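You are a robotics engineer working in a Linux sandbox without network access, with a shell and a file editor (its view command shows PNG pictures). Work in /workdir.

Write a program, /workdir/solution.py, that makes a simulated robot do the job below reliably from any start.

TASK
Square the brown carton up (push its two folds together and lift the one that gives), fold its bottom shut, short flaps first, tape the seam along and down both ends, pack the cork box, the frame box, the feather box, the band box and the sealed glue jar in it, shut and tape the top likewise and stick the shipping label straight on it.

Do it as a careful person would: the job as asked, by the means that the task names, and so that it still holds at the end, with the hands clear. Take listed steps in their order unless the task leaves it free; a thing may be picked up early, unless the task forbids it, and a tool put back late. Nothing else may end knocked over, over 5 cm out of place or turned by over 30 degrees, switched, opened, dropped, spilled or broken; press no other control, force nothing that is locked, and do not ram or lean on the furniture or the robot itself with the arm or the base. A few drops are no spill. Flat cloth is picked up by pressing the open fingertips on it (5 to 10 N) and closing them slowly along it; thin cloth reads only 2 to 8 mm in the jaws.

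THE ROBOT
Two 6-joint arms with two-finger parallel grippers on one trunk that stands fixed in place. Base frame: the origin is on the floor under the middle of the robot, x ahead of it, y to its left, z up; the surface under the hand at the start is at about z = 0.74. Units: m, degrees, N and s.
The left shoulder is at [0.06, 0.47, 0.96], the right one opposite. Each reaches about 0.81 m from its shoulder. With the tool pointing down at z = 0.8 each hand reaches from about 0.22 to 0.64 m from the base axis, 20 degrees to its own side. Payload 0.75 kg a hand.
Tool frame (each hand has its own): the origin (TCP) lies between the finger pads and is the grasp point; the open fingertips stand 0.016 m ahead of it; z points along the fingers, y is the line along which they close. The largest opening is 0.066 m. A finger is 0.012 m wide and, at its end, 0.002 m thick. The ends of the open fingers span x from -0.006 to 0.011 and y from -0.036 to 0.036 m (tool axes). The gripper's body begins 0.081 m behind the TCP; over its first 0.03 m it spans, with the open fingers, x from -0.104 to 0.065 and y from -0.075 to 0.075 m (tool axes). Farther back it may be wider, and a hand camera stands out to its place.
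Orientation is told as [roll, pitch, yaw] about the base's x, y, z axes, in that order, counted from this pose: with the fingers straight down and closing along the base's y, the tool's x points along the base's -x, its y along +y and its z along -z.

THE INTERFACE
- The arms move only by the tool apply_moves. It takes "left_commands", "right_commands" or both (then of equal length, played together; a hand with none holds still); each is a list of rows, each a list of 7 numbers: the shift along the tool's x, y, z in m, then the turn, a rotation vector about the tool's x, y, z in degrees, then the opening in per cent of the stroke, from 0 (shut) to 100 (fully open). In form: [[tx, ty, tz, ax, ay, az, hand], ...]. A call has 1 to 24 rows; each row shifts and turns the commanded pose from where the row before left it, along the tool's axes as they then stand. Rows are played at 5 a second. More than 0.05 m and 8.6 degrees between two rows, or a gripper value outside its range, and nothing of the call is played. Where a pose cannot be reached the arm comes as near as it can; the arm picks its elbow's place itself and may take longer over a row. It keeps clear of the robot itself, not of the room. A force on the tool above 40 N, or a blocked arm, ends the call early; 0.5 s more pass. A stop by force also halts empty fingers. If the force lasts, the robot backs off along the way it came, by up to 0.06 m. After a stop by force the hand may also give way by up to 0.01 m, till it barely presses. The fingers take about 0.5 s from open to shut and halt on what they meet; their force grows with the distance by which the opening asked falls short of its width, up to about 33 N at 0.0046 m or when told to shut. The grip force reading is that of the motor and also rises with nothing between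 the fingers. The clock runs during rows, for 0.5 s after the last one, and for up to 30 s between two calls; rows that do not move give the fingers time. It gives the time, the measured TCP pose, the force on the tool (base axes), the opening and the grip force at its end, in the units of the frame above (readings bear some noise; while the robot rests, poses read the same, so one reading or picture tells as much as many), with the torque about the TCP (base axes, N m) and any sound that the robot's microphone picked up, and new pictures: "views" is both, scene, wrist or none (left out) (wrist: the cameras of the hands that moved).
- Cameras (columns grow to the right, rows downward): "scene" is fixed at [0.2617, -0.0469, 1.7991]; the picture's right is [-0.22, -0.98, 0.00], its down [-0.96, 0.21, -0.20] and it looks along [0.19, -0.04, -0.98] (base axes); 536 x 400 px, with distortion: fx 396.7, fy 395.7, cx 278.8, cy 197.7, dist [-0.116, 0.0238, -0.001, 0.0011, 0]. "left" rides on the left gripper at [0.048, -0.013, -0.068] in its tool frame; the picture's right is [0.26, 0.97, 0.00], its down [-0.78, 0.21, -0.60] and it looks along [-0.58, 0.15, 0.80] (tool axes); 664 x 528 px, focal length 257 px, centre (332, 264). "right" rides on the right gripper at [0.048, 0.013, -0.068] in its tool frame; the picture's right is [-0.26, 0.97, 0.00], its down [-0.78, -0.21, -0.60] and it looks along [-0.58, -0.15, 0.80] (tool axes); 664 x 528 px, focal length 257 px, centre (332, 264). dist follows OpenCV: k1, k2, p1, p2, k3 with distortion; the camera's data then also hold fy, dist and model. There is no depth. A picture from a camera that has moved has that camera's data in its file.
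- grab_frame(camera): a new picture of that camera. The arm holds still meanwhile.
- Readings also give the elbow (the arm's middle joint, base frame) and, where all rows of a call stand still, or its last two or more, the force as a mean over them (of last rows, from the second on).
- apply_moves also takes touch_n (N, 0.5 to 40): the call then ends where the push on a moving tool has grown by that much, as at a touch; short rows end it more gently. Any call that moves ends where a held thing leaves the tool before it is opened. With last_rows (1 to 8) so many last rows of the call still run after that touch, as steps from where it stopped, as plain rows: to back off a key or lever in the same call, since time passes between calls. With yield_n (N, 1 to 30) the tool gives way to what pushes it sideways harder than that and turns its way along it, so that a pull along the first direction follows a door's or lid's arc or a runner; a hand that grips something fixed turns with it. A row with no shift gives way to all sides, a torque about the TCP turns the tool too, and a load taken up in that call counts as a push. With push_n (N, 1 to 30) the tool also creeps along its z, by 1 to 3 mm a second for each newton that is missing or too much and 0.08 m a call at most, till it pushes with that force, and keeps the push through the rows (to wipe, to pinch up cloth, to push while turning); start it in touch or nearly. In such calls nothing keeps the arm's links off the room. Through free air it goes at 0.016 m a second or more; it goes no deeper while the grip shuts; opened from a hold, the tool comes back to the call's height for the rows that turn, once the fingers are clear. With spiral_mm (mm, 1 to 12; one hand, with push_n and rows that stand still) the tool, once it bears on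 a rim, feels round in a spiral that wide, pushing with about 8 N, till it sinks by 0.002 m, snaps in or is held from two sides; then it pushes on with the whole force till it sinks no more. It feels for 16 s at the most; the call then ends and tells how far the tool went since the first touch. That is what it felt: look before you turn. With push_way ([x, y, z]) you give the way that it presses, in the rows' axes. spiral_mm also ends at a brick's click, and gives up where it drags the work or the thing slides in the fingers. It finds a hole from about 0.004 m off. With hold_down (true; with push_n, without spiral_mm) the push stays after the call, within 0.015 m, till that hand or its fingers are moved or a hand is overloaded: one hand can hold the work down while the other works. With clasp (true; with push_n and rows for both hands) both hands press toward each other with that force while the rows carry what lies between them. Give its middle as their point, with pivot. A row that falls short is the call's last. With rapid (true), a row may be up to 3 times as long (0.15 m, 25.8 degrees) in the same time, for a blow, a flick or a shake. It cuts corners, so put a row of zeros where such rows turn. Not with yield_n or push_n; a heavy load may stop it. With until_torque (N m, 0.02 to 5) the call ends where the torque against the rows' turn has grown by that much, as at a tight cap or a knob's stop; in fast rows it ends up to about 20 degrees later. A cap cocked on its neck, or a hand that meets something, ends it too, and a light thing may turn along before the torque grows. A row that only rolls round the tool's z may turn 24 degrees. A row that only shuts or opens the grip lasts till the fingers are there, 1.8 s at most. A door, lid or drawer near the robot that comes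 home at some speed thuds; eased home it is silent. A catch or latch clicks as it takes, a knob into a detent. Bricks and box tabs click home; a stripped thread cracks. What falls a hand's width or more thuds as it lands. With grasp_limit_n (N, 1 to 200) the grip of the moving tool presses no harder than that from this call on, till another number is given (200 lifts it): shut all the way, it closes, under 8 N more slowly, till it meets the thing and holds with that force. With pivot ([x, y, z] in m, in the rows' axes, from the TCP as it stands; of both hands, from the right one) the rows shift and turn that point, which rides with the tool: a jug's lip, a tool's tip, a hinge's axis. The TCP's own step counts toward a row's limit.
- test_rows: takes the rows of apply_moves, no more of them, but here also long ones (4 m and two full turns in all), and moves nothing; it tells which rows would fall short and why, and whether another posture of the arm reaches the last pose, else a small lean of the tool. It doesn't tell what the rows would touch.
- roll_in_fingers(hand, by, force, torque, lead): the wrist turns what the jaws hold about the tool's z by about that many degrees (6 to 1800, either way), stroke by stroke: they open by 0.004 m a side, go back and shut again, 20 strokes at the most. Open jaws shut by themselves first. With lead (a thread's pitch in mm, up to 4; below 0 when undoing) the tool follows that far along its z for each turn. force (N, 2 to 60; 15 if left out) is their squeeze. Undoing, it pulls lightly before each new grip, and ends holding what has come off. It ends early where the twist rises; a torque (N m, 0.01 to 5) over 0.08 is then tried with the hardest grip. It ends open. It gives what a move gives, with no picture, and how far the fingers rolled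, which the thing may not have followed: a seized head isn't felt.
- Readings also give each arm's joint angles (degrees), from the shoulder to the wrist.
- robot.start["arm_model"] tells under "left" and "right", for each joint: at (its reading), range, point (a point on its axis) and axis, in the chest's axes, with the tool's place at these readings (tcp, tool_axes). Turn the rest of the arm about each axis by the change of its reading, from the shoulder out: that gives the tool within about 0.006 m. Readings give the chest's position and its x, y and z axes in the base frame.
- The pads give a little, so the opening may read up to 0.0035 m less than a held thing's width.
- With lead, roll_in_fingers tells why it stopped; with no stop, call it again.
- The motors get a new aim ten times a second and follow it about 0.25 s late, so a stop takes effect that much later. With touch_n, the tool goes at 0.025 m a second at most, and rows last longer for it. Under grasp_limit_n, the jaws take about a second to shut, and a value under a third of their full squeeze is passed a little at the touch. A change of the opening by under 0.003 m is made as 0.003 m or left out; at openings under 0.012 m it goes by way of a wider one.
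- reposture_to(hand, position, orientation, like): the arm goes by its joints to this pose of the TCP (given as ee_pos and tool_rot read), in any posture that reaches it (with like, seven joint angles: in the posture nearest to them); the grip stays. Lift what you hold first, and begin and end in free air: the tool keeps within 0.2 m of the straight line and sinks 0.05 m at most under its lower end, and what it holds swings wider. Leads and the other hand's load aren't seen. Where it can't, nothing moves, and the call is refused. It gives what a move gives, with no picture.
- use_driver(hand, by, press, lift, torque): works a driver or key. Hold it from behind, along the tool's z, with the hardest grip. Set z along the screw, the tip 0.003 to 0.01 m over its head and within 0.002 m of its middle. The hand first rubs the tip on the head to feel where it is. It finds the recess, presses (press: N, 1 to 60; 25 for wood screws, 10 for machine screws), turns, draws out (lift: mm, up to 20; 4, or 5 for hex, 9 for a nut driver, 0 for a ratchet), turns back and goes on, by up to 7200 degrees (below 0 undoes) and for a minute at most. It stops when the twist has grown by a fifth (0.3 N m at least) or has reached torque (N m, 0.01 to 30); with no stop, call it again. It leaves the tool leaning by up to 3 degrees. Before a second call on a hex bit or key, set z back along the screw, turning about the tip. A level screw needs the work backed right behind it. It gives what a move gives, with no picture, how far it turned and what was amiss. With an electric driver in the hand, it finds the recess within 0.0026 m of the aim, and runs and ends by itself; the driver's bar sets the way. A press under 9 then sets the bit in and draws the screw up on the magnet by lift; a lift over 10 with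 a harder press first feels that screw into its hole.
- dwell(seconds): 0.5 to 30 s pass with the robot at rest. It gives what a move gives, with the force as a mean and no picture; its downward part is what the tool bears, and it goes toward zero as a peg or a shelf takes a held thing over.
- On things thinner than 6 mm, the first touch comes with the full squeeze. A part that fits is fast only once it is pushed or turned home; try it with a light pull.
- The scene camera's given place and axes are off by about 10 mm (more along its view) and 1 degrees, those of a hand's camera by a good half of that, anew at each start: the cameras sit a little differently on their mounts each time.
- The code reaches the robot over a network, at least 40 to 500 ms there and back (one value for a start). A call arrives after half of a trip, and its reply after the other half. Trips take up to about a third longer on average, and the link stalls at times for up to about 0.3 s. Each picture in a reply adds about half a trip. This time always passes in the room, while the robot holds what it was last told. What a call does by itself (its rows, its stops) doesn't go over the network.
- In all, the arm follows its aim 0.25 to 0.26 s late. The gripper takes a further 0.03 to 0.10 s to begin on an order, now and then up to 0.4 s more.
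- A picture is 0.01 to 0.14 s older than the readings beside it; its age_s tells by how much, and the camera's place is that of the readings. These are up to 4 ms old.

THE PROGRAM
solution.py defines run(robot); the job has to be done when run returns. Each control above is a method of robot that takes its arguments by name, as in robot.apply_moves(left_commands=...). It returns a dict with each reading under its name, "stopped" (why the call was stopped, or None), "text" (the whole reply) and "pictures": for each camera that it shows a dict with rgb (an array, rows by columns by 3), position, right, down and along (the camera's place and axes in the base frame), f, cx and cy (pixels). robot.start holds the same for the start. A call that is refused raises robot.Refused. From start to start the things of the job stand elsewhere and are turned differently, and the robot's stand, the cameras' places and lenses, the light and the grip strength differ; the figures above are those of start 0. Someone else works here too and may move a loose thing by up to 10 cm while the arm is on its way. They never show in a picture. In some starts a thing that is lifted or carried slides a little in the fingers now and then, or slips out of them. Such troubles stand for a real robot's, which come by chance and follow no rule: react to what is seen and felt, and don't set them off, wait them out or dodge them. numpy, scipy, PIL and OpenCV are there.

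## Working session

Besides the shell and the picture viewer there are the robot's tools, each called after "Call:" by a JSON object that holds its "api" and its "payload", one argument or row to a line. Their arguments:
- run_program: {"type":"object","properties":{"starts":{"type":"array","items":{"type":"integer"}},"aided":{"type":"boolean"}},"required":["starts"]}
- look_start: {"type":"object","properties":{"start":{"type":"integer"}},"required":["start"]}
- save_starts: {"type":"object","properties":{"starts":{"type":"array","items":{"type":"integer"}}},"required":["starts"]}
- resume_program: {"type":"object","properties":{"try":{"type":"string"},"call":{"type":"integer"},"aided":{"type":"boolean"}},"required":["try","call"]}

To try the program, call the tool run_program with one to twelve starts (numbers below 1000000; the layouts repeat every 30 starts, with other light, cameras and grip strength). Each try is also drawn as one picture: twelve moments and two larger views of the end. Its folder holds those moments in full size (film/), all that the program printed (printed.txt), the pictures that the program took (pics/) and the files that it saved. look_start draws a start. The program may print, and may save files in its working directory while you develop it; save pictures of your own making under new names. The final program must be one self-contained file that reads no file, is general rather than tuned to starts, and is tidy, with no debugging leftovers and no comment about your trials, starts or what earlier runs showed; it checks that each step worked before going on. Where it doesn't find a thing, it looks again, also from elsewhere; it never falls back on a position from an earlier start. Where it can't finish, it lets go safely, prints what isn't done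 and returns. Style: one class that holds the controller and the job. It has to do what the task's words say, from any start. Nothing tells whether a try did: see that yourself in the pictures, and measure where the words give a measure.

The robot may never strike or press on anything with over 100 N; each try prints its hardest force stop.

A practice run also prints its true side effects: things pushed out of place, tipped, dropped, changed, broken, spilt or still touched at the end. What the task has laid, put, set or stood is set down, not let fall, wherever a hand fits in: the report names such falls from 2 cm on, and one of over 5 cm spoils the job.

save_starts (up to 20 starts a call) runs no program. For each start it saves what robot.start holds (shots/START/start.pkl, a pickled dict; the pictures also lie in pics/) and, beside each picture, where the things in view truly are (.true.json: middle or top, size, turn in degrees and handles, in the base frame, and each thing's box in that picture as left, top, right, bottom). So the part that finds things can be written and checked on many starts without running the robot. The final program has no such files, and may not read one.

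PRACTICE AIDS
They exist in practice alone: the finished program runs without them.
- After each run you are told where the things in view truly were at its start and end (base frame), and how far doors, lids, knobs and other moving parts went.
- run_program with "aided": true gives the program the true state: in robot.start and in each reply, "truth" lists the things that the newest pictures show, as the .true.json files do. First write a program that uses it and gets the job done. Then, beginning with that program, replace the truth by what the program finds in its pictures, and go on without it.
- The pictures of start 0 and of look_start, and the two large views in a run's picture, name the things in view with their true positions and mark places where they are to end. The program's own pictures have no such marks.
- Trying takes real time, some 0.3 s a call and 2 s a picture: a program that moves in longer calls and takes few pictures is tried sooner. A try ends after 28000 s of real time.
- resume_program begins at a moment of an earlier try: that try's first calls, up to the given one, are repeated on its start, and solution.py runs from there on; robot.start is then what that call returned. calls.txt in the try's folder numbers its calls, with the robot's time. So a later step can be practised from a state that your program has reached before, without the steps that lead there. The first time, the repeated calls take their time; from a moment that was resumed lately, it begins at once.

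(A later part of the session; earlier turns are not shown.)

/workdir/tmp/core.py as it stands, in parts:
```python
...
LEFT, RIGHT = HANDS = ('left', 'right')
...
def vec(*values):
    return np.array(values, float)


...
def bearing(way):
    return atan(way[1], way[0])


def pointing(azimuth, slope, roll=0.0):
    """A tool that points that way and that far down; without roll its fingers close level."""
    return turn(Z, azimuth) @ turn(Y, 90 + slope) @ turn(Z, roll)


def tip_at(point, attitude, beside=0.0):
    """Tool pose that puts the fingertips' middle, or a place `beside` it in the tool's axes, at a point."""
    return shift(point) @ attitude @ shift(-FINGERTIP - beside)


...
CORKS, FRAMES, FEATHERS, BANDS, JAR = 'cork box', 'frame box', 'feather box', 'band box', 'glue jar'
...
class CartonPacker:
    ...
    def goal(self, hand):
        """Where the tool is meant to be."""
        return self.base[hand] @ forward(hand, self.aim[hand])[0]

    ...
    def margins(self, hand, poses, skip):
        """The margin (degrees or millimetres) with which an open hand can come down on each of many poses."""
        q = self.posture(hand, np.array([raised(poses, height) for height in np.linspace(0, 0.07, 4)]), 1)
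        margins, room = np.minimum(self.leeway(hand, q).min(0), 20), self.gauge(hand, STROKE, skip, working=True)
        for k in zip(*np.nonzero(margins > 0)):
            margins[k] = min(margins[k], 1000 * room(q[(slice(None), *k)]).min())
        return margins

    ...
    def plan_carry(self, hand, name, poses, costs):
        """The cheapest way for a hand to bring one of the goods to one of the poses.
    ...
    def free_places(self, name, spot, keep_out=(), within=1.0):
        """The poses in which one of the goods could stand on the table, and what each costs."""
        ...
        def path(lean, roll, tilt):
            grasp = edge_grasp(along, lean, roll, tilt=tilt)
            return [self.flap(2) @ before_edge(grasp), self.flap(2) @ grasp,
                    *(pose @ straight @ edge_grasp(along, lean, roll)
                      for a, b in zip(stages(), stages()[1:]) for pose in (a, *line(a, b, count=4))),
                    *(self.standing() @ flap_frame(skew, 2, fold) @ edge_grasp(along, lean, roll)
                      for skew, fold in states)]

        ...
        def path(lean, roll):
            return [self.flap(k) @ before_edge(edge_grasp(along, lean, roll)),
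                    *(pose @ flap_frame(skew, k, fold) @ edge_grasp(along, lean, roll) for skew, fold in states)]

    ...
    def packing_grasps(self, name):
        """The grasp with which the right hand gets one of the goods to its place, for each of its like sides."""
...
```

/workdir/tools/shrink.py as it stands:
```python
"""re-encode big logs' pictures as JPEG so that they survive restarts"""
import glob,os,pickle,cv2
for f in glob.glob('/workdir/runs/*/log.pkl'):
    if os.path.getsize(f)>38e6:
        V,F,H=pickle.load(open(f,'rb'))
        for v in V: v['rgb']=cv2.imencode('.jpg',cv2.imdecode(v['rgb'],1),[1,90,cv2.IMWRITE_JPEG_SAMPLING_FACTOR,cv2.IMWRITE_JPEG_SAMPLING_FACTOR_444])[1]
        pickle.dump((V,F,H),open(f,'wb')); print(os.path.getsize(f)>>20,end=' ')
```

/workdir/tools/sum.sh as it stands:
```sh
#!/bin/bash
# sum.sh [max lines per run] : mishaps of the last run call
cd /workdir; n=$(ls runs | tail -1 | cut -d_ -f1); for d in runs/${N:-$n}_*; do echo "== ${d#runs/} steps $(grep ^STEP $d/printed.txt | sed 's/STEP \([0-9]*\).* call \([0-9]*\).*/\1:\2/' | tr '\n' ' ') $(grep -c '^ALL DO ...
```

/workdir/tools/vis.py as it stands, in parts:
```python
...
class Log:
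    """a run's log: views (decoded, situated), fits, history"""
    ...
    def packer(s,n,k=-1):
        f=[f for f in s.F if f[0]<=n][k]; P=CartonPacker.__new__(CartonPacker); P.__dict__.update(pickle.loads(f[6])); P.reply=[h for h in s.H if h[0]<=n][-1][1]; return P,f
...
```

Call:
{"api": "run_program", "payload": {
  "starts": [27,28,29,30,32,33,34,35,36,37],
  "aided": true
}}

```text
start 27: the program ran to its end; ended at 1919 s after 848 calls; force stops 0; side effects: none; picture: runs/110_start27/film.png
truly, at the start (base frame, m): brown carton middle [0.413, -0.229, 0.742], turned -99.0 degrees; cork box middle [0.323, 0.012, 0.753], turned -65.0 degrees; brown carton inside top [0.369, -0.222, 0.818], turned -99.0 degrees; frame box middle [0.439, -0.022, 0.76], turned -129.0 degrees; feather box middle [0.35, 0.143, 0.755], turned 118.0 degrees; band box middle [0.515, 0.171, 0.754], turned 125.0 degrees; sealed glue jar middle [0.582, -0.082, 0.759], turned -67.0 degrees; shipping label middle [0.61, 0.062, 0.815], turned -93.0 degrees; brown carton left bottom flap middle [0.333, -0.186, 0.748], turned to 0.0 degrees (shut 90.0, open 0.0); brown carton front bottom flap middle [0.325, -0.215, 0.742], turned to 0.0 degrees (shut 90.0, open 0.0); brown carton left wall middle [0.417, -0.199, 0.748], turned to 2.0 degrees (shut 90.0, open 0.0); brown carton back bottom flap middle [0.302, -0.363, 0.751], turned to 0.0 degrees (shut 90.0, open 0.0); brown carton back wall middle [0.39, -0.377, 0.751], turned to 178.0 degrees (shut 90.0, open 0.0); brown carton left top flap middle [0.501, -0.212, 0.748], turned to 0.0 degrees (shut 90.0, open 0.0); brown carton front top flap middle [0.5, -0.243, 0.742], turned to 0.0 degrees (shut 90.0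, open 0.0); brown carton back top flap middle [0.477, -0.391, 0.751], turned to 0.0 degrees (shut 90.0, open 0.0)
truly, at the end (base frame, m): brown carton middle [0.441, -0.08, 0.792], turned -42.0 degrees; shipping label middle [0.413, -0.117, 0.845], turned -131.0 degrees; glued skirt middle [0.355, -0.808, 0.781], turned 90.0 degrees; red tape gun middle [0.468, -0.658, 0.769], turned 0.0 degrees; glued skirt middle [0.445, -0.808, 0.781], turned 90.0 degrees; glued skirt middle [0.4, -0.892, 0.781], turned 90.0 degrees; glued skirt middle [0.535, -0.808, 0.781], turned 90.0 degrees; glued skirt middle [0.49, -0.892, 0.781], turned 90.0 degrees
truly, parts that move: brown carton left bottom flap turns from 90 (shut) to 0 (open) degrees: 0 at the start, 0 to 154.2 on the way, 89.8 at the end; brown carton front bottom flap turns from 90 (shut) to 0 (open) degrees: 0 at the start, -26.3 to 90.5 on the way, 90.2 at the end; brown carton left wall turns from 90 (shut) to 0 (open) degrees: 2 at the start, 2 to 135 on the way, 88.3 at the end; brown carton back bottom flap turns from 90 (shut) to 0 (open) degrees: 0 at the start, -27.4 to 90.6 on the way, 90 at the end; brown carton back wall turns from 90 (shut) to 0 (open) degrees: 178 at the start, 45 to 178 on the way, 91.7 at the end; brown carton left top flap turns from 90 (shut) to 0 (open) degrees: 0 at the start, -0.2 to 149.9 on the way, 90.2 at the end; brown carton front top flap turns from 90 (shut) to 0 (open) degrees: 0 at the start, -55.3 to 90.4 on the way, 90.4 at the end; brown carton back top flap turns from 90 (shut) to 0 (open) degrees: 0 at the start, -55.5 to 90.4 on the way, 90.2 at the end

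start 28: the program ran to its end; ended at 2343 s after 851 calls; force stops 1, the hardest at 43 N; side effects: none; picture: runs/110_start28/film.png
truly, at the start (base frame, m): brown carton middle [0.358, -0.115, 0.742], turned -76.0 degrees; cork box middle [0.48, 0.233, 0.753], turned 31.0 degrees; brown carton inside top [0.315, -0.126, 0.819], turned -76.0 degrees; frame box middle [0.376, 0.088, 0.76], turned -139.0 degrees; feather box middle [0.348, 0.324, 0.755], turned 172.0 degrees; band box middle [0.291, 0.222, 0.754], turned -73.0 degrees; sealed glue jar middle [0.584, 0.3, 0.759], turned -39.0 degrees; shipping label middle [0.481, 0.095, 0.815], turned -89.0 degrees; brown carton left wall middle [0.351, -0.086, 0.748], turned to 2.0 degrees (shut 90.0, open 0.0); brown carton left bottom flap middle [0.268, -0.107, 0.748], turned to 0.0 degrees (shut 90.0, open 0.0); brown carton front bottom flap middle [0.272, -0.137, 0.742], turned to -0.0 degrees (shut 90.0, open 0.0); brown carton left top flap middle [0.433, -0.064, 0.748], turned to 0.0 degrees (shut 90.0, open 0.0); brown carton front top flap middle [0.444, -0.093, 0.742], turned to -0.0 degrees (shut 90.0, open 0.0); brown carton back wall middle [0.396, -0.26, 0.751], turned to 178.0 degrees (shut 90.0, open 0.0); brown carton back bottom flap middle [0.31, -0.282, 0.751], turned to 0.0 degrees (shut 90.0, open 0.0); brown carton back top flap middle [0.482, -0.238, 0.751], turned to 0.0 degrees (shut 90.0, open 0.0)
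truly, at the end (base frame, m): brown carton middle [0.429, -0.067, 0.792], turned -40.0 degrees; shipping label middle [0.401, -0.104, 0.845], turned -129.0 degrees; glued skirt middle [0.305, -0.708, 0.781], turned 90.0 degrees; glued skirt middle [0.395, -0.708, 0.781], turned 90.0 degrees; red tape gun middle [0.402, -0.509, 0.769], turned 26.0 degrees; glued skirt middle [0.35, -0.792, 0.781], turned 90.0 degrees; glued skirt middle [0.485, -0.708, 0.781], turned 90.0 degrees; glued skirt middle [0.44, -0.792, 0.781], turned 90.0 degrees; blank cork middle [0.285, -0.884, 0.757], turned -90.0 degrees; blank cork middle [0.285, -0.932, 0.757], turned -90.0 degrees
truly, parts that move: brown carton left wall turns from 90 (shut) to 0 (open) degrees: 2 at the start, 2 to 135 on the way, 88.5 at the end; brown carton left bottom flap turns from 90 (shut) to 0 (open) degrees: 0 at the start, -0.6 to 154.8 on the way, 89.7 at the end; brown carton front bottom flap turns from 90 (shut) to 0 (open) degrees: -0 at the start, -28.3 to 90.7 on the way, 90.3 at the end; brown carton left top flap turns from 90 (shut) to 0 (open) degrees: 0 at the start, -0.8 to 153.8 on the way, 91.9 at the end; brown carton front top flap turns from 90 (shut) to 0 (open) degrees: -0 at the start, -54.5 to 90.5 on the way, 90.4 at the end; brown carton back wall turns from 90 (shut) to 0 (open) degrees: 178 at the start, 45 to 178 on the way, 91.5 at the end; brown carton back bottom flap turns from 90 (shut) to 0 (open) degrees: 0 at the start, -24.1 to 90.5 on the way, 90 at the end; brown carton back top flap turns from 90 (shut) to 0 (open) degrees: 0 at the start, -54.5 to 90.4 on the way, 90.2 at the end

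start 29: the program ran to its end; ended at 2094 s after 781 calls; force stops 0; side effects: none; picture: runs/110_start29/film.png
truly, at the start (base frame, m): brown carton middle [0.407, -0.163, 0.742], turned -95.0 degrees; cork box middle [0.405, 0.122, 0.753], turned 17.0 degrees; brown carton inside top [0.362, -0.16, 0.818], turned -95.0 degrees; frame box middle [0.434, 0.012, 0.76], turned 111.0 degrees; feather box middle [0.394, 0.212, 0.755], turned -9.0 degrees; band box middle [0.514, 0.227, 0.754], turned 122.0 degrees; sealed glue jar middle [0.309, 0.056, 0.759], turned -109.0 degrees; shipping label middle [0.617, 0.118, 0.815], turned -78.0 degrees; brown carton left bottom flap middle [0.325, -0.126, 0.748], turned to 0.0 degrees (shut 90.0, open 0.0); brown carton front bottom flap middle [0.318, -0.156, 0.742], turned to 0.0 degrees (shut 90.0, open 0.0); brown carton left wall middle [0.409, -0.133, 0.748], turned to 2.0 degrees (shut 90.0, open 0.0); brown carton back bottom flap middle [0.306, -0.306, 0.751], turned to 0.0 degrees (shut 90.0, open 0.0); brown carton left top flap middle [0.494, -0.14, 0.748], turned to 0.0 degrees (shut 90.0, open 0.0); brown carton back wall middle [0.395, -0.313, 0.751], turned to 178.0 degrees (shut 90.0, open 0.0); brown carton front top flap middle [0.495, -0.17, 0.742], turned to 0.0 degrees (shut 90.0, open 0.0); brown carton back top flap middle [0.484, -0.32, 0.751], turned to 0.0 degrees (shut 90.0, open 0.0)
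truly, at the end (base frame, m): brown carton middle [0.438, -0.067, 0.792], turned -39.0 degrees; shipping label middle [0.412, -0.104, 0.845], turned -128.0 degrees; glued skirt middle [0.355, -0.758, 0.781], turned 90.0 degrees; glued skirt middle [0.445, -0.758, 0.781], turned 90.0 degrees; glued skirt middle [0.4, -0.842, 0.781], turned 90.0 degrees; glued skirt middle [0.535, -0.758, 0.781], turned 90.0 degrees; red tape gun middle [0.552, -0.592, 0.769], turned 1.0 degrees; glued skirt middle [0.49, -0.842, 0.781], turned 90.0 degrees; blank cork middle [0.335, -0.934, 0.757], turned -90.0 degrees
truly, parts that move: brown carton left bottom flap turns from 90 (shut) to 0 (open) degrees: 0 at the start, 0 to 154.3 on the way, 89.7 at the end; brown carton front bottom flap turns from 90 (shut) to 0 (open) degrees: 0 at the start, -27.5 to 90.4 on the way, 90.1 at the end; brown carton left wall turns from 90 (shut) to 0 (open) degrees: 2 at the start, 2 to 135 on the way, 87.7 at the end; brown carton back bottom flap turns from 90 (shut) to 0 (open) degrees: 0 at the start, -27.6 to 90.4 on the way, 90 at the end; brown carton left top flap turns from 90 (shut) to 0 (open) degrees: 0 at the start, 0 to 151.2 on the way, 90.9 at the end; brown carton back wall turns from 90 (shut) to 0 (open) degrees: 178 at the start, 45 to 178 on the way, 92.3 at the end; brown carton front top flap turns from 90 (shut) to 0 (open) degrees: 0 at the start, -53.1 to 90.4 on the way, 90.4 at the end; brown carton back top flap turns from 90 (shut) to 0 (open) degrees: 0 at the start, -56.9 to 90.4 on the way, 90.2 at the end

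start 30: the program ran to its end; ended at 2184 s after 815 calls; force stops 0; side effects: none; picture: runs/110_start30/film.png
truly, at the start (base frame, m): brown carton middle [0.39, -0.174, 0.742], turned -68.0 degrees; cork box middle [0.325, 0.031, 0.753], turned 174.0 degrees; brown carton inside top [0.348, -0.191, 0.818], turned -68.0 degrees; frame box middle [0.448, 0.032, 0.76], turned 171.0 degrees; feather box middle [0.336, 0.216, 0.755], turned 150.0 degrees; band box middle [0.481, 0.24, 0.754], turned 179.0 degrees; sealed glue jar middle [0.467, 0.149, 0.759], turned -27.0 degrees; shipping label middle [0.568, 0.126, 0.815], turned -110.0 degrees; brown carton left bottom flap middle [0.3, -0.178, 0.748], turned to 0.0 degrees (shut 90.0, open 0.0); brown carton left wall middle [0.378, -0.146, 0.748], turned to 2.0 degrees (shut 90.0, open 0.0); brown carton front bottom flap middle [0.307, -0.207, 0.742], turned to 0.0 degrees (shut 90.0, open 0.0); brown carton back bottom flap middle [0.363, -0.346, 0.751], turned to 0.0 degrees (shut 90.0, open 0.0); brown carton back wall middle [0.446, -0.313, 0.751], turned to 178.0 degrees (shut 90.0, open 0.0); brown carton left top flap middle [0.457, -0.114, 0.748], turned to 0.0 degrees (shut 90.0, open 0.0); brown carton front top flap middle [0.472, -0.141, 0.742], turned to 0.0 degrees (shut 90.0, open 0.0); brown carton back top flap middle [0.528, -0.28, 0.751], turned to 0.0 degrees (shut 90.0, open 0.0)
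truly, at the end (base frame, m): brown carton middle [0.433, -0.072, 0.792], turned -40.0 degrees; shipping label middle [0.402, -0.106, 0.845], turned -130.0 degrees; glued skirt middle [0.355, -0.758, 0.781], turned 90.0 degrees; glued skirt middle [0.445, -0.758, 0.781], turned 90.0 degrees; red tape gun middle [0.48, -0.522, 0.769], turned 12.0 degrees; glued skirt middle [0.4, -0.842, 0.781], turned 90.0 degrees; glued skirt middle [0.535, -0.758, 0.781], turned 90.0 degrees; glued skirt middle [0.49, -0.842, 0.781], turned 90.0 degrees; blank cork middle [0.335, -0.934, 0.757], turned -90.0 degrees
truly, parts that move: brown carton left bottom flap turns from 90 (shut) to 0 (open) degrees: 0 at the start, 0 to 155.6 on the way, 89.8 at the end; brown carton left wall turns from 90 (shut) to 0 (open) degrees: 2 at the start, 2 to 135 on the way, 89.8 at the end; brown carton front bottom flap turns from 90 (shut) to 0 (open) degrees: 0 at the start, -25.3 to 90.7 on the way, 90.2 at the end; brown carton back bottom flap turns from 90 (shut) to 0 (open) degrees: 0 at the start, -29.2 to 90.7 on the way, 90 at the end; brown carton back wall turns from 90 (shut) to 0 (open) degrees: 178 at the start, 45 to 178 on the way, 90.2 at the end; brown carton left top flap turns from 90 (shut) to 0 (open) degrees: 0 at the start, 0 to 148.7 on the way, 90.2 at the end; brown carton front top flap turns from 90 (shut) to 0 (open) degrees: 0 at the start, -53.4 to 90.4 on the way, 90.4 at the end; brown carton back top flap turns from 90 (shut) to 0 (open) degrees: 0 at the start, -55 to 90.4 on the way, 90.3 at the end

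start 32: the program ran to its end; ended at 1612 s after 624 calls; force stops 0; side effects: none; picture: runs/110_start32/film.png
truly, at the start (base frame, m): brown carton middle [0.426, -0.225, 0.742], turned -80.0 degrees; cork box middle [0.315, -0.019, 0.753], turned 105.0 degrees; brown carton inside top [0.382, -0.233, 0.819], turned -80.0 degrees; frame box middle [0.448, 0.025, 0.76], turned -137.0 degrees; feather box middle [0.309, 0.166, 0.755], turned 13.0 degrees; band box middle [0.439, 0.146, 0.754], turned 162.0 degrees; sealed glue jar middle [0.653, 0.133, 0.759], turned 17.0 degrees; shipping label middle [0.591, -0.012, 0.815], turned -72.0 degrees; brown carton left bottom flap middle [0.337, -0.211, 0.748], turned to 0.0 degrees (shut 90.0, open 0.0); brown carton front bottom flap middle [0.338, -0.241, 0.742], turned to -0.0 degrees (shut 90.0, open 0.0); brown carton left wall middle [0.42, -0.196, 0.748], turned to 2.0 degrees (shut 90.0, open 0.0); brown carton back bottom flap middle [0.366, -0.389, 0.751], turned to 0.0 degrees (shut 90.0, open 0.0); brown carton back wall middle [0.453, -0.373, 0.751], turned to 178.0 degrees (shut 90.0, open 0.0); brown carton left top flap middle [0.504, -0.18, 0.748], turned to 0.0 degrees (shut 90.0, open 0.0); brown carton front top flap middle [0.513, -0.209, 0.742], turned to -0.0 degrees (shut 90.0, open 0.0); brown carton back top flap middle [0.54, -0.357, 0.751], turned to 0.0 degrees (shut 90.0, open 0.0)
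truly, at the end (base frame, m): brown carton middle [0.455, -0.174, 0.792], turned -81.0 degrees; cork box middle [0.414, -0.224, 0.762], turned -169.0 degrees; brown carton inside top [0.379, -0.185, 0.748], turned -81.0 degrees; frame box middle [0.549, 0.121, 0.76], turned 0.0 degrees; feather box middle [0.401, -0.155, 0.763], turned 8.0 degrees; band box middle [0.338, -0.228, 0.763], turned 98.0 degrees; sealed glue jar middle [0.653, 0.133, 0.759], turned 17.0 degrees; shipping label middle [0.591, -0.012, 0.815], turned -72.0 degrees; glued skirt middle [0.355, -0.808, 0.781], turned 90.0 degrees; brown carton right top flap middle [0.395, -0.292, 0.877], turned to -0.0 degrees (shut 90.0, open 0.0); glued skirt middle [0.445, -0.808, 0.781], turned 90.0 degrees; red tape gun middle [0.537, -0.547, 0.769], turned 12.0 degrees; glued skirt middle [0.4, -0.892, 0.781], turned 90.0 degrees; glued skirt middle [0.535, -0.808, 0.781], turned 90.0 degrees; brown carton right wall middle [0.395, -0.292, 0.792], turned to 89.2 degrees (shut 90.0, open 0.0); brown carton back top flap middle [0.285, -0.201, 0.876], turned to -29.0 degrees (shut 90.0, open 0.0)
truly, parts that move: brown carton left bottom flap turns from 90 (shut) to 0 (open) degrees: 0 at the start, 0 to 150.7 on the way, 90.6 at the end; brown carton front bottom flap turns from 90 (shut) to 0 (open) degrees: -0 at the start, -26.7 to 90.8 on the way, 90.4 at the end; brown carton left wall turns from 90 (shut) to 0 (open) degrees: 2 at the start, 2 to 135 on the way, 89.2 at the end; brown carton back bottom flap turns from 90 (shut) to 0 (open) degrees: 0 at the start, -27.2 to 90.8 on the way, 90.4 at the end; brown carton back wall turns from 90 (shut) to 0 (open) degrees: 178 at the start, 45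 to 178 on the way, 90.8 at the end; brown carton left top flap turns from 90 (shut) to 0 (open) degrees: 0 at the start, 0 to 0 on the way, 0 at the end; brown carton front top flap turns from 90 (shut) to 0 (open) degrees: -0 at the start, -50.2 to 3.2 on the way, -26.3 at the end; brown carton back top flap turns from 90 (shut) to 0 (open) degrees: 0 at the start, -58.4 to 3.6 on the way, -29 at the end

start 33: the program ran to its end; ended at 2084 s after 833 calls; force stops 0; side effects: none; picture: runs/110_start33/film.png
truly, at the start (base frame, m): brown carton middle [0.462, -0.199, 0.742], turned -75.0 degrees; cork box middle [0.4, 0.059, 0.753], turned -168.0 degrees; brown carton inside top [0.419, -0.211, 0.818], turned -75.0 degrees; frame box middle [0.593, 0.196, 0.76], turned -116.0 degrees; feather box middle [0.351, 0.213, 0.755], turned -25.0 degrees; band box middle [0.468, 0.176, 0.754], turned 70.0 degrees; sealed glue jar middle [0.51, 0.015, 0.759], turned -130.0 degrees; shipping label middle [0.595, 0.045, 0.815], turned -85.0 degrees; label feeder middle [0.62, 0.048, 0.777], turned -85.0 degrees; brown carton left bottom flap middle [0.372, -0.192, 0.748], turned to 0.0 degrees (shut 90.0, open 0.0); brown carton front bottom flap middle [0.377, -0.222, 0.742], turned to 0.0 degrees (shut 90.0, open 0.0); brown carton left wall middle [0.454, -0.17, 0.748], turned to 2.0 degrees (shut 90.0, open 0.0); brown carton back bottom flap middle [0.417, -0.367, 0.751], turned to 0.0 degrees (shut 90.0, open 0.0); brown carton back wall middle [0.502, -0.343, 0.751], turned to 178.0 degrees (shut 90.0, open 0.0); brown carton left top flap middle [0.536, -0.147, 0.748], turned to 0.0 degrees (shut 90.0, open 0.0); brown carton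 front top flap middle [0.548, -0.175, 0.742], turned to 0.0 degrees (shut 90.0, open 0.0)
truly, at the end (base frame, m): brown carton middle [0.444, -0.075, 0.792], turned -42.0 degrees; shipping label middle [0.416, -0.111, 0.845], turned -132.0 degrees; glued skirt middle [0.355, -0.758, 0.781], turned 90.0 degrees; glued skirt middle [0.445, -0.758, 0.781], turned 90.0 degrees; red tape gun middle [0.488, -0.572, 0.769], turned 0.0 degrees; glued skirt middle [0.4, -0.842, 0.781], turned 90.0 degrees; glued skirt middle [0.535, -0.758, 0.781], turned 90.0 degrees; glued skirt middle [0.49, -0.842, 0.781], turned 90.0 degrees; blank cork middle [0.335, -0.934, 0.757], turned -90.0 degrees
truly, parts that move: brown carton left bottom flap turns from 90 (shut) to 0 (open) degrees: 0 at the start, 0 to 150 on the way, 89.7 at the end; brown carton front bottom flap turns from 90 (shut) to 0 (open) degrees: 0 at the start, -26.7 to 90.5 on the way, 90.2 at the end; brown carton left wall turns from 90 (shut) to 0 (open) degrees: 2 at the start, 2 to 135 on the way, 88.9 at the end; brown carton back bottom flap turns from 90 (shut) to 0 (open) degrees: 0 at the start, -27.2 to 90.4 on the way, 90 at the end; brown carton back wall turns from 90 (shut) to 0 (open) degrees: 178 at the start, 45 to 178 on the way, 91.1 at the end; brown carton left top flap turns from 90 (shut) to 0 (open) degrees: 0 at the start, 0 to 154.8 on the way, 91 at the end; brown carton front top flap turns from 90 (shut) to 0 (open) degrees: 0 at the start, -50.2 to 90.4 on the way, 90.4 at the end; brown carton back top flap turns from 90 (shut) to 0 (open) degrees: 0 at the start, -55.4 to 90.4 on the way, 90.2 at the end

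start 34: the program ran to its end; ended at 1808 s after 782 calls; force stops 0; side effects: none; picture: runs/110_start34/film.png
truly, at the start (base frame, m): cork box middle [0.429, 0.009, 0.753], turned -23.0 degrees; brown carton inside top [0.463, -0.173, 0.819], turned -82.0 degrees; frame box middle [0.488, 0.123, 0.76], turned 100.0 degrees; feather box middle [0.372, 0.248, 0.755], turned -13.0 degrees; band box middle [0.343, 0.168, 0.754], turned 171.0 degrees; sealed glue jar middle [0.486, 0.215, 0.759], turned -90.0 degrees; shipping label middle [0.656, 0.084, 0.815], turned -69.0 degrees; brown carton left bottom flap middle [0.419, -0.149, 0.748], turned to 0.0 degrees (shut 90.0, open 0.0); brown carton front bottom flap middle [0.419, -0.179, 0.742], turned to -0.0 degrees (shut 90.0, open 0.0); brown carton left wall middle [0.503, -0.137, 0.748], turned to 2.0 degrees (shut 90.0, open 0.0); brown carton back bottom flap middle [0.439, -0.328, 0.751], turned to 0.0 degrees (shut 90.0, open 0.0); brown carton left top flap middle [0.587, -0.126, 0.748], turned to 0.0 degrees (shut 90.0, open 0.0); brown carton back wall middle [0.527, -0.316, 0.751], turned to 178.0 degrees (shut 90.0, open 0.0); brown carton front top flap middle [0.595, -0.155, 0.742], turned to -0.0 degrees (shut 90.0, open 0.0); brown carton back top flap middle [0.615, -0.304, 0.751], turned to 0.0 degrees (shut 90.0, open 0.0)
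truly, at the end (base frame, m): brown carton middle [0.443, -0.077, 0.792], turned -42.0 degrees; shipping label middle [0.414, -0.113, 0.845], turned -132.0 degrees; glued skirt middle [0.405, -0.758, 0.781], turned 90.0 degrees; glued skirt middle [0.45, -0.842, 0.781], turned 90.0 degrees; glued skirt middle [0.585, -0.758, 0.781], turned 90.0 degrees; red tape gun middle [0.595, -0.509, 0.769], turned -24.0 degrees
truly, parts that move: brown carton left bottom flap turns from 90 (shut) to 0 (open) degrees: 0 at the start, 0 to 154 on the way, 89.8 at the end; brown carton front bottom flap turns from 90 (shut) to 0 (open) degrees: -0 at the start, -25.3 to 90.8 on the way, 90.2 at the end; brown carton left wall turns from 90 (shut) to 0 (open) degrees: 2 at the start, 2 to 135 on the way, 90 at the end; brown carton back bottom flap turns from 90 (shut) to 0 (open) degrees: 0 at the start, -23.5 to 90.7 on the way, 90.1 at the end; brown carton left top flap turns from 90 (shut) to 0 (open) degrees: 0 at the start, 0 to 153.5 on the way, 93.3 at the end; brown carton back wall turns from 90 (shut) to 0 (open) degrees: 178 at the start, 45 to 178 on the way, 90 at the end; brown carton front top flap turns from 90 (shut) to 0 (open) degrees: -0 at the start, -52.7 to 90.6 on the way, 90.5 at the end; brown carton back top flap turns from 90 (shut) to 0 (open) degrees: 0 at the start, -50.4 to 90.5 on the way, 90.3 at the end

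start 35: the program ran to its end; ended at 1733 s after 758 calls; force stops 0; side effects: none; picture: runs/110_start35/film.png
truly, at the start (base frame, m): brown carton middle [0.445, -0.16, 0.742], turned -56.0 degrees; cork box middle [0.38, 0.075, 0.753], turned -28.0 degrees; brown carton inside top [0.408, -0.184, 0.819], turned -56.0 degrees; frame box middle [0.529, 0.122, 0.76], turned -176.0 degrees; feather box middle [0.35, 0.284, 0.755], turned -42.0 degrees; band box middle [0.549, 0.318, 0.754], turned -173.0 degrees; sealed glue jar middle [0.449, 0.304, 0.759], turned -24.0 degrees; shipping label middle [0.649, 0.205, 0.815], turned -103.0 degrees; brown carton left bottom flap middle [0.358, -0.182, 0.748], turned to 0.0 degrees (shut 90.0, open 0.0); label feeder middle [0.674, 0.199, 0.777], turned -103.0 degrees; brown carton front bottom flap middle [0.371, -0.209, 0.742], turned to -0.0 degrees (shut 90.0, open 0.0); brown carton left wall middle [0.428, -0.135, 0.748], turned to 2.0 degrees (shut 90.0, open 0.0); brown carton left top flap middle [0.499, -0.087, 0.748], turned to 0.0 degrees (shut 90.0, open 0.0); brown carton front top flap middle [0.519, -0.11, 0.742], turned to -0.0 degrees (shut 90.0, open 0.0); brown carton back bottom flap middle [0.455, -0.333, 0.751], turned to 0.0 degrees (shut 90.0, open 0.0); brown carton back wall middle [0.529, -0.284, 0.751], turned to 178.0 degrees (shut 90.0, open 0.0)
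truly, at the end (base frame, m): brown carton middle [0.432, -0.065, 0.792], turned -39.0 degrees; shipping label middle [0.405, -0.103, 0.845], turned -129.0 degrees; glued skirt middle [0.405, -0.708, 0.781], turned 90.0 degrees; glued skirt middle [0.495, -0.708, 0.781], turned 90.0 degrees; red tape gun middle [0.494, -0.536, 0.769], turned 12.0 degrees; glued skirt middle [0.45, -0.792, 0.781], turned 90.0 degrees; glued skirt middle [0.585, -0.708, 0.781], turned 90.0 degrees; glued skirt middle [0.54, -0.792, 0.781], turned 90.0 degrees; blank cork middle [0.385, -0.884, 0.757], turned -90.0 degrees; blank cork middle [0.385, -0.932, 0.757], turned -90.0 degrees
truly, parts that move: brown carton left bottom flap turns from 90 (shut) to 0 (open) degrees: 0 at the start, 0 to 156.7 on the way, 89.7 at the end; brown carton front bottom flap turns from 90 (shut) to 0 (open) degrees: -0 at the start, -26.8 to 90.5 on the way, 90.2 at the end; brown carton left wall turns from 90 (shut) to 0 (open) degrees: 2 at the start, 2 to 135 on the way, 88.2 at the end; brown carton left top flap turns from 90 (shut) to 0 (open) degrees: 0 at the start, 0 to 149.2 on the way, 90.6 at the end; brown carton front top flap turns from 90 (shut) to 0 (open) degrees: -0 at the start, -50.1 to 90.4 on the way, 90.4 at the end; brown carton back bottom flap turns from 90 (shut) to 0 (open) degrees: 0 at the start, -24.9 to 90.4 on the way, 90 at the end; brown carton back wall turns from 90 (shut) to 0 (open) degrees: 178 at the start, 45 to 178 on the way, 91.8 at the end; brown carton back top flap turns from 90 (shut) to 0 (open) degrees: 0 at the start, -55.8 to 90.4 on the way, 90.2 at the end

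start 36: the program ran to its end; ended at 1968 s after 809 calls; force stops 0; side effects: none; picture: runs/110_start36/film.png
truly, at the start (base frame, m): brown carton middle [0.368, -0.256, 0.742], turned -77.0 degrees; cork box middle [0.33, 0.038, 0.753], turned -29.0 degrees; brown carton inside top [0.325, -0.265, 0.818], turned -77.0 degrees; frame box middle [0.451, -0.062, 0.76], turned 87.0 degrees; feather box middle [0.33, 0.146, 0.755], turned 101.0 degrees; band box middle [0.599, -0.087, 0.754], turned -171.0 degrees; sealed glue jar middle [0.35, -0.09, 0.759], turned -115.0 degrees; shipping label middle [0.473, 0.094, 0.815], turned -67.0 degrees; label feeder middle [0.497, 0.104, 0.777], turned -67.0 degrees; brown carton left wall middle [0.362, -0.226, 0.748], turned to 2.0 degrees (shut 90.0, open 0.0); brown carton left bottom flap middle [0.279, -0.245, 0.748], turned to 0.0 degrees (shut 90.0, open 0.0); brown carton left top flap middle [0.445, -0.208, 0.748], turned to 0.0 degrees (shut 90.0, open 0.0); brown carton front bottom flap middle [0.281, -0.275, 0.742], turned to 0.0 degrees (shut 90.0, open 0.0); brown carton front top flap middle [0.455, -0.236, 0.742], turned to 0.0 degrees (shut 90.0, open 0.0); brown carton back wall middle [0.401, -0.402, 0.751], turned to 178.0 degrees (shut 90.0, open 0.0); brown carton back bottom flap middle [0.314, -0.421, 0.751], turned to 0.0 degrees (shut 90.0, open 0.0)
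truly, at the end (base frame, m): brown carton middle [0.433, -0.079, 0.792], turned -41.0 degrees; shipping label middle [0.404, -0.117, 0.845], turned -131.0 degrees; red tape gun middle [0.471, -0.65, 0.769], turned -8.0 degrees; glued skirt middle [0.355, -0.858, 0.781], turned 90.0 degrees; glued skirt middle [0.445, -0.858, 0.781], turned 90.0 degrees; glued skirt middle [0.535, -0.858, 0.781], turned 90.0 degrees; glued skirt middle [0.4, -0.942, 0.781], turned 90.0 degrees
truly, parts that move: brown carton left wall turns from 90 (shut) to 0 (open) degrees: 2 at the start, 2 to 135 on the way, 87.8 at the end; brown carton left bottom flap turns from 90 (shut) to 0 (open) degrees: 0 at the start, 0 to 151.7 on the way, 89.7 at the end; brown carton left top flap turns from 90 (shut) to 0 (open) degrees: 0 at the start, 0 to 151 on the way, 90.1 at the end; brown carton front bottom flap turns from 90 (shut) to 0 (open) degrees: 0 at the start, -26.5 to 90.4 on the way, 90.1 at the end; brown carton front top flap turns from 90 (shut) to 0 (open) degrees: 0 at the start, -52.3 to 90.4 on the way, 90.3 at the end; brown carton back wall turns from 90 (shut) to 0 (open) degrees: 178 at the start, 45 to 178 on the way, 92.2 at the end; brown carton back bottom flap turns from 90 (shut) to 0 (open) degrees: 0 at the start, -28.3 to 90.4 on the way, 90 at the end; brown carton back top flap turns from 90 (shut) to 0 (open) degrees: 0 at the start, -53.8 to 90.4 on the way, 90.2 at the end

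start 37: the program ran to its end; ended at 1928 s after 761 calls; force stops 0; side effects: none; picture: runs/110_start37/film.png
truly, at the start (base frame, m): brown carton middle [0.49, -0.071, 0.742], turned -74.0 degrees; cork box middle [0.389, 0.16, 0.753], turned 11.0 degrees; brown carton inside top [0.447, -0.083, 0.818], turned -74.0 degrees; frame box middle [0.503, 0.174, 0.76], turned -95.0 degrees; feather box middle [0.387, 0.259, 0.755], turned -92.0 degrees; band box middle [0.463, 0.343, 0.754], turned -97.0 degrees; sealed glue jar middle [0.594, 0.348, 0.759], turned 126.0 degrees; shipping label middle [0.657, 0.172, 0.815], turned -98.0 degrees; brown carton left bottom flap middle [0.4, -0.065, 0.748], turned to 0.0 degrees (shut 90.0, open 0.0); brown carton front bottom flap middle [0.404, -0.095, 0.742], turned to 0.0 degrees (shut 90.0, open 0.0); brown carton left wall middle [0.482, -0.042, 0.748], turned to 2.0 degrees (shut 90.0, open 0.0); brown carton back bottom flap middle [0.445, -0.239, 0.751], turned to 0.0 degrees (shut 90.0, open 0.0); brown carton back wall middle [0.53, -0.215, 0.751], turned to 178.0 degrees (shut 90.0, open 0.0); brown carton left top flap middle [0.564, -0.019, 0.748], turned to 0.0 degrees (shut 90.0, open 0.0); brown carton front top flap middle [0.575, -0.047, 0.742], turned to 0.0 degrees (shut 90.0, open 0.0); brown carton back top flap middle [0.616, -0.191, 0.751], turned to 0.0 degrees (shut 90.0, open 0.0)
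truly, at the end (base frame, m): brown carton middle [0.441, -0.069, 0.792], turned -40.0 degrees; shipping label middle [0.413, -0.108, 0.845], turned -130.0 degrees; glued skirt middle [0.405, -0.658, 0.781], turned 90.0 degrees; glued skirt middle [0.495, -0.658, 0.781], turned 90.0 degrees; glued skirt middle [0.45, -0.742, 0.781], turned 90.0 degrees; blank cork middle [0.385, -0.834, 0.757], turned -90.0 degrees; glued skirt middle [0.54, -0.742, 0.781], turned 90.0 degrees; glued skirt middle [0.585, -0.658, 0.781], turned 90.0 degrees; blank cork middle [0.385, -0.882, 0.757], turned -90.0 degrees; red tape gun middle [0.5, -0.396, 0.769], turned 22.0 degrees
truly, parts that move: brown carton left bottom flap turns from 90 (shut) to 0 (open) degrees: 0 at the start, 0 to 153.1 on the way, 89.7 at the end; brown carton front bottom flap turns from 90 (shut) to 0 (open) degrees: 0 at the start, -27.1 to 90.4 on the way, 90 at the end; brown carton left wall turns from 90 (shut) to 0 (open) degrees: 2 at the start, 2 to 135 on the way, 87.4 at the end; brown carton back bottom flap turns from 90 (shut) to 0 (open) degrees: 0 at the start, -26.9 to 90.3 on the way, 90 at the end; brown carton back wall turns from 90 (shut) to 0 (open) degrees: 178 at the start, 45 to 178 on the way, 92.6 at the end; brown carton left top flap turns from 90 (shut) to 0 (open) degrees: 0 at the start, 0 to 150.7 on the way, 90.8 at the end; brown carton front top flap turns from 90 (shut) to 0 (open) degrees: 0 at the start, -55.2 to 90.4 on the way, 90.4 at the end; brown carton back top flap turns from 90 (shut) to 0 (open) degrees: 0 at the start, -55.2 to 90.4 on the way, 90.1 at the end
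```

```bash
cd /workdir; python3 tools/shrink.py >/dev/null; tools/sum.sh 8 200; grep -h " fit " runs/110_*/printed.txt | grep -o "tilt[0-9]*" | sort | uniq -c | tr '\n' ' '
```

```text
== 110_start27 steps 0:0 1:60 2:181 3:214 4:283 5:365 6:453 7:497 8:541 9:587 10:610 11:654 12:706 13:787 14:822  DONE
== 110_start28 steps 0:0 1:60 2:176 3:210 4:279 5:362 6:428 7:474 8:519 9:563 10:610 11:654 12:707 13:791 14:825  DONE
Mishap: a move ended early (stopped in row 10 (left hand): the force on the tool passed its limit at 43 N (the readings are from after the stop)).
  132 MISHAP open_carton:1476 lift_fold:1508 at 454,-194,761/-105 nz-1 err -5,-1,-14/-0.8 sq 2(2) fb-4 lb4 rb3 bb-3 l e0,0,0 F-1,2,4 r e0,0,0 F-0,-2,1
While clearing the left hand: a pose is out of reach.
== 110_start29 steps 0:0 1:60 2:158 3:190 4:235 5:318 6:383 7:427 8:472 9:518 10:540 11:585 12:638 13:721 14:755  DONE
== 110_start30 steps 0:0 1:60 2:166 3:198 4:242 5:326 6:391 7:437 8:482 9:527 10:573 11:619 12:672 13:755 14:789  DONE
== 110_start32 steps 0:0 1:60 2:174 3:207 4:272 5:354 6:439 7:483 8:527 9:572  FAILED
Mishap: the glue jar cannot be taken to the carton.
  573 MISHAP pack:2207 at 381,-186,792/-81 nz90 err 2,-0,-0/0.2 sq 89(90) bb90 bt-29 ft-26 r e-2,1,-3 F1,0,-4
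Mishap: the glue jar cannot be taken to the carton.
  584 MISHAP pack:2207 at 381,-186,792/-81 nznan err 1,-0,1/0.1 sq 89(91) bt-29 ft-26 l e1,-0,0 F-2,5,0 r e5,1,-0 F-8,2,-1
Mishap: the glue jar cannot be taken to the carton.
  596 MISHAP pack:2207 at 381,-186,792/-81 nznan err 1,-0,1/0.2 sq 89(91) bt-29 ft-26 l e-0,0,-0 F-2,5,-1 r e4,1,1 F-7,2,-1
Mishap: the glue jar cannot be taken to the carton.
  608 MISHAP pack:2207 at 381,-186,792/-81 nznan err 0,-0,1/0.2 sq 89(91) bt-29 ft-26 l e-1,0,-0 F-3,6,0 r e4,1,1 F-4,0,0
== 110_start33 steps 0:0 1:60 2:161 3:194 4:238 5:319 6:384 7:430 8:499 9:544 10:567 11:611 12:685 13:767 14:804  DONE
== 110_start34 steps 0:0 1:60 2:127 3:160 4:206 5:288 6:354 7:398 8:442 9:487 10:534 11:578 12:632 13:716 14:753  DONE
== 110_start35 steps 0:0 1:60 2:120 3:154 4:199 5:282 6:347 7:391 8:435 9:481 10:527 11:571 12:618 13:697 14:732  DONE
== 110_start36 steps 0:0 1:61 2:202 3:235 4:278 5:361 6:428 7:452 8:497 9:538 10:584 11:607 12:660 13:743 14:780  DONE
== 110_start37 steps 0:0 1:60 2:106 3:142 4:186 5:270 6:335 7:384 8:427 9:472 10:519 11:563 12:616 13:699 14:735  DONE
      4 tilt1       1 tilt10       2 tilt2       5 tilt3       1 tilt7      10 tilt8       8 tilt9 
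```

```bash
cd /workdir && cat > tmp/t3.py <<'E'
import sys; sys.path.insert(0,'tools')
from vis import *
L=Log('110_start32'); n=573
P,_=L.packer(n,-1)
for k in P.place: print(k,P.place[k][:3,3],round(bearing(P.place[k][:3,0])))
print(P.edges,P.fixtures[1],P.goal(RIGHT)[:3,3])
name=JAR
for slope in (90,70,60,50,42,30):
    print(slope,P.margins(LEFT,P.place[name]@np.array([tip_at(-.011*Z,pointing(y,slope)) for y in range(-100,60,20)]),[name]).round())
grasps=P.packing_grasps(name)
for w in (.16,1):
  poses,costs=P.free_places(name,vec(.36,.02),[],w); print(len(poses))
  print(P.plan_carry(LEFT,name,poses,costs)[0])
E
python3 tmp/t3.py; sed -n '/def lift_fold/,/^    def [a-z_]*(self.*$/p' src/70_setup.py | head -5; sed 's/ *$//' runs/110_start28/printed.txt | awk '$1>=120 && $1<=150 || ($1=="NOTE" && $2>120 && $2<150)' | cut -c1-220
```

```text
carton [ 0.383 -0.186  0.792] 99
shipping label [ 0.593 -0.012  0.815] 18
label feeder [ 0.593 -0.012  0.815] 18
tape gun [ 0.692 -0.566  0.769] 12
cork box [ 0.416 -0.216  0.762] -172
frame box [0.551 0.121 0.76 ] -180
feather box [ 0.404 -0.153  0.763] -172
band box [ 0.339 -0.227  0.762] 99
glue jar [0.655 0.134 0.759] -1
[0.255 0.26 ] [[-0.08   0.     0.043  0.838]
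 [-0.     0.211 -0.    -0.315]
 [-0.139 -0.    -0.025  0.845]
 [ 0.     0.     0.     1.   ]] [ 0.347 -0.202  0.966]
90 [-99. -99. -99. -99. -99. -99. -99. -99.]
70 [-99. -99. -99. -99. -99. -99. -99. -99.]
60 [-99. -99.  -2.  -6.  -5.  -0. -99. -99.]
50 [-99. -99.  -9. -13. -13. -10.  -9. -99.]
42 [-99.  -9.  -8. -21. -21. -24.  -5. -99.]
30 [-99.  -8.  -8. -18. -24. -28.  -5. -99.]
1251
inf
4769
inf
    def lift_fold(self, height):
        """One try at opening the flat carton, with the left fingers coming in at a height."""
        def hover():
            grips = self.squaring_grips(self.place[CARTON])
            self.move(RIGHT, raised(self.lift_pose(self.place[CARTON], grips[2], 4, 0.165), 0.06), STROKE)
  124 in at 446,-192,747/-106 nz-0 err -4,2,-0/-0.9 sq 2(2)  l e-1,-1,3 F-4,7,7 r e-1,-2,-0 F2,-2,4
  126 see carto sh0.87 x1 d9 at 450,-194,747/-106 nz-0 err -1,-0,-0/-0.4 sq 2(2)
  130 z2.1 at 450,-194,747/-106 nz-0 err -1,-0,-0/-0.4 sq 2(2)  l e-3,-2,5 F-10,12,25 r e-0,0,-1 F-4,-1,4
  131 z1.0 at 451,-194,747/-105 nz0 err -2,-1,-0/-0.5 sq 2(2)  l e-3,-2,5 F-8,10,23 r e-0,-5,-2 F-6,-7,4
  NOTE 132 stopped in row 10 (left hand): the force on the tool passed its limit at 43 N (the readings are from after the stop); the commanded pose is now the measured one
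  132 MISHAP open_carton:1476 lift_fold:1508 play:656 send:675 at 454,-194,761/-105 nz-1 err -5,-1,-14/-0.8 sq 2(2) fb-4 lb4 rb3 bb-3 l e0,0,0 F-1,2,4 r e0,0,0 F-0,-2,1
  NOTE 135 left hand out of reach, approached as far as the arm can: row 3 (row 3: the arm would meet the robot's body; short by 0.003 m and 0.0 degrees)
  142 see carto sh0.94 x1 d9 ?
  144 see carto sh0.94 x1 d0 ?
  150 see carto sh0.25 x9 d4 at 453,-192,747/-106 nz0 err 1,0,-5/0.9 sq 2(-1)
```

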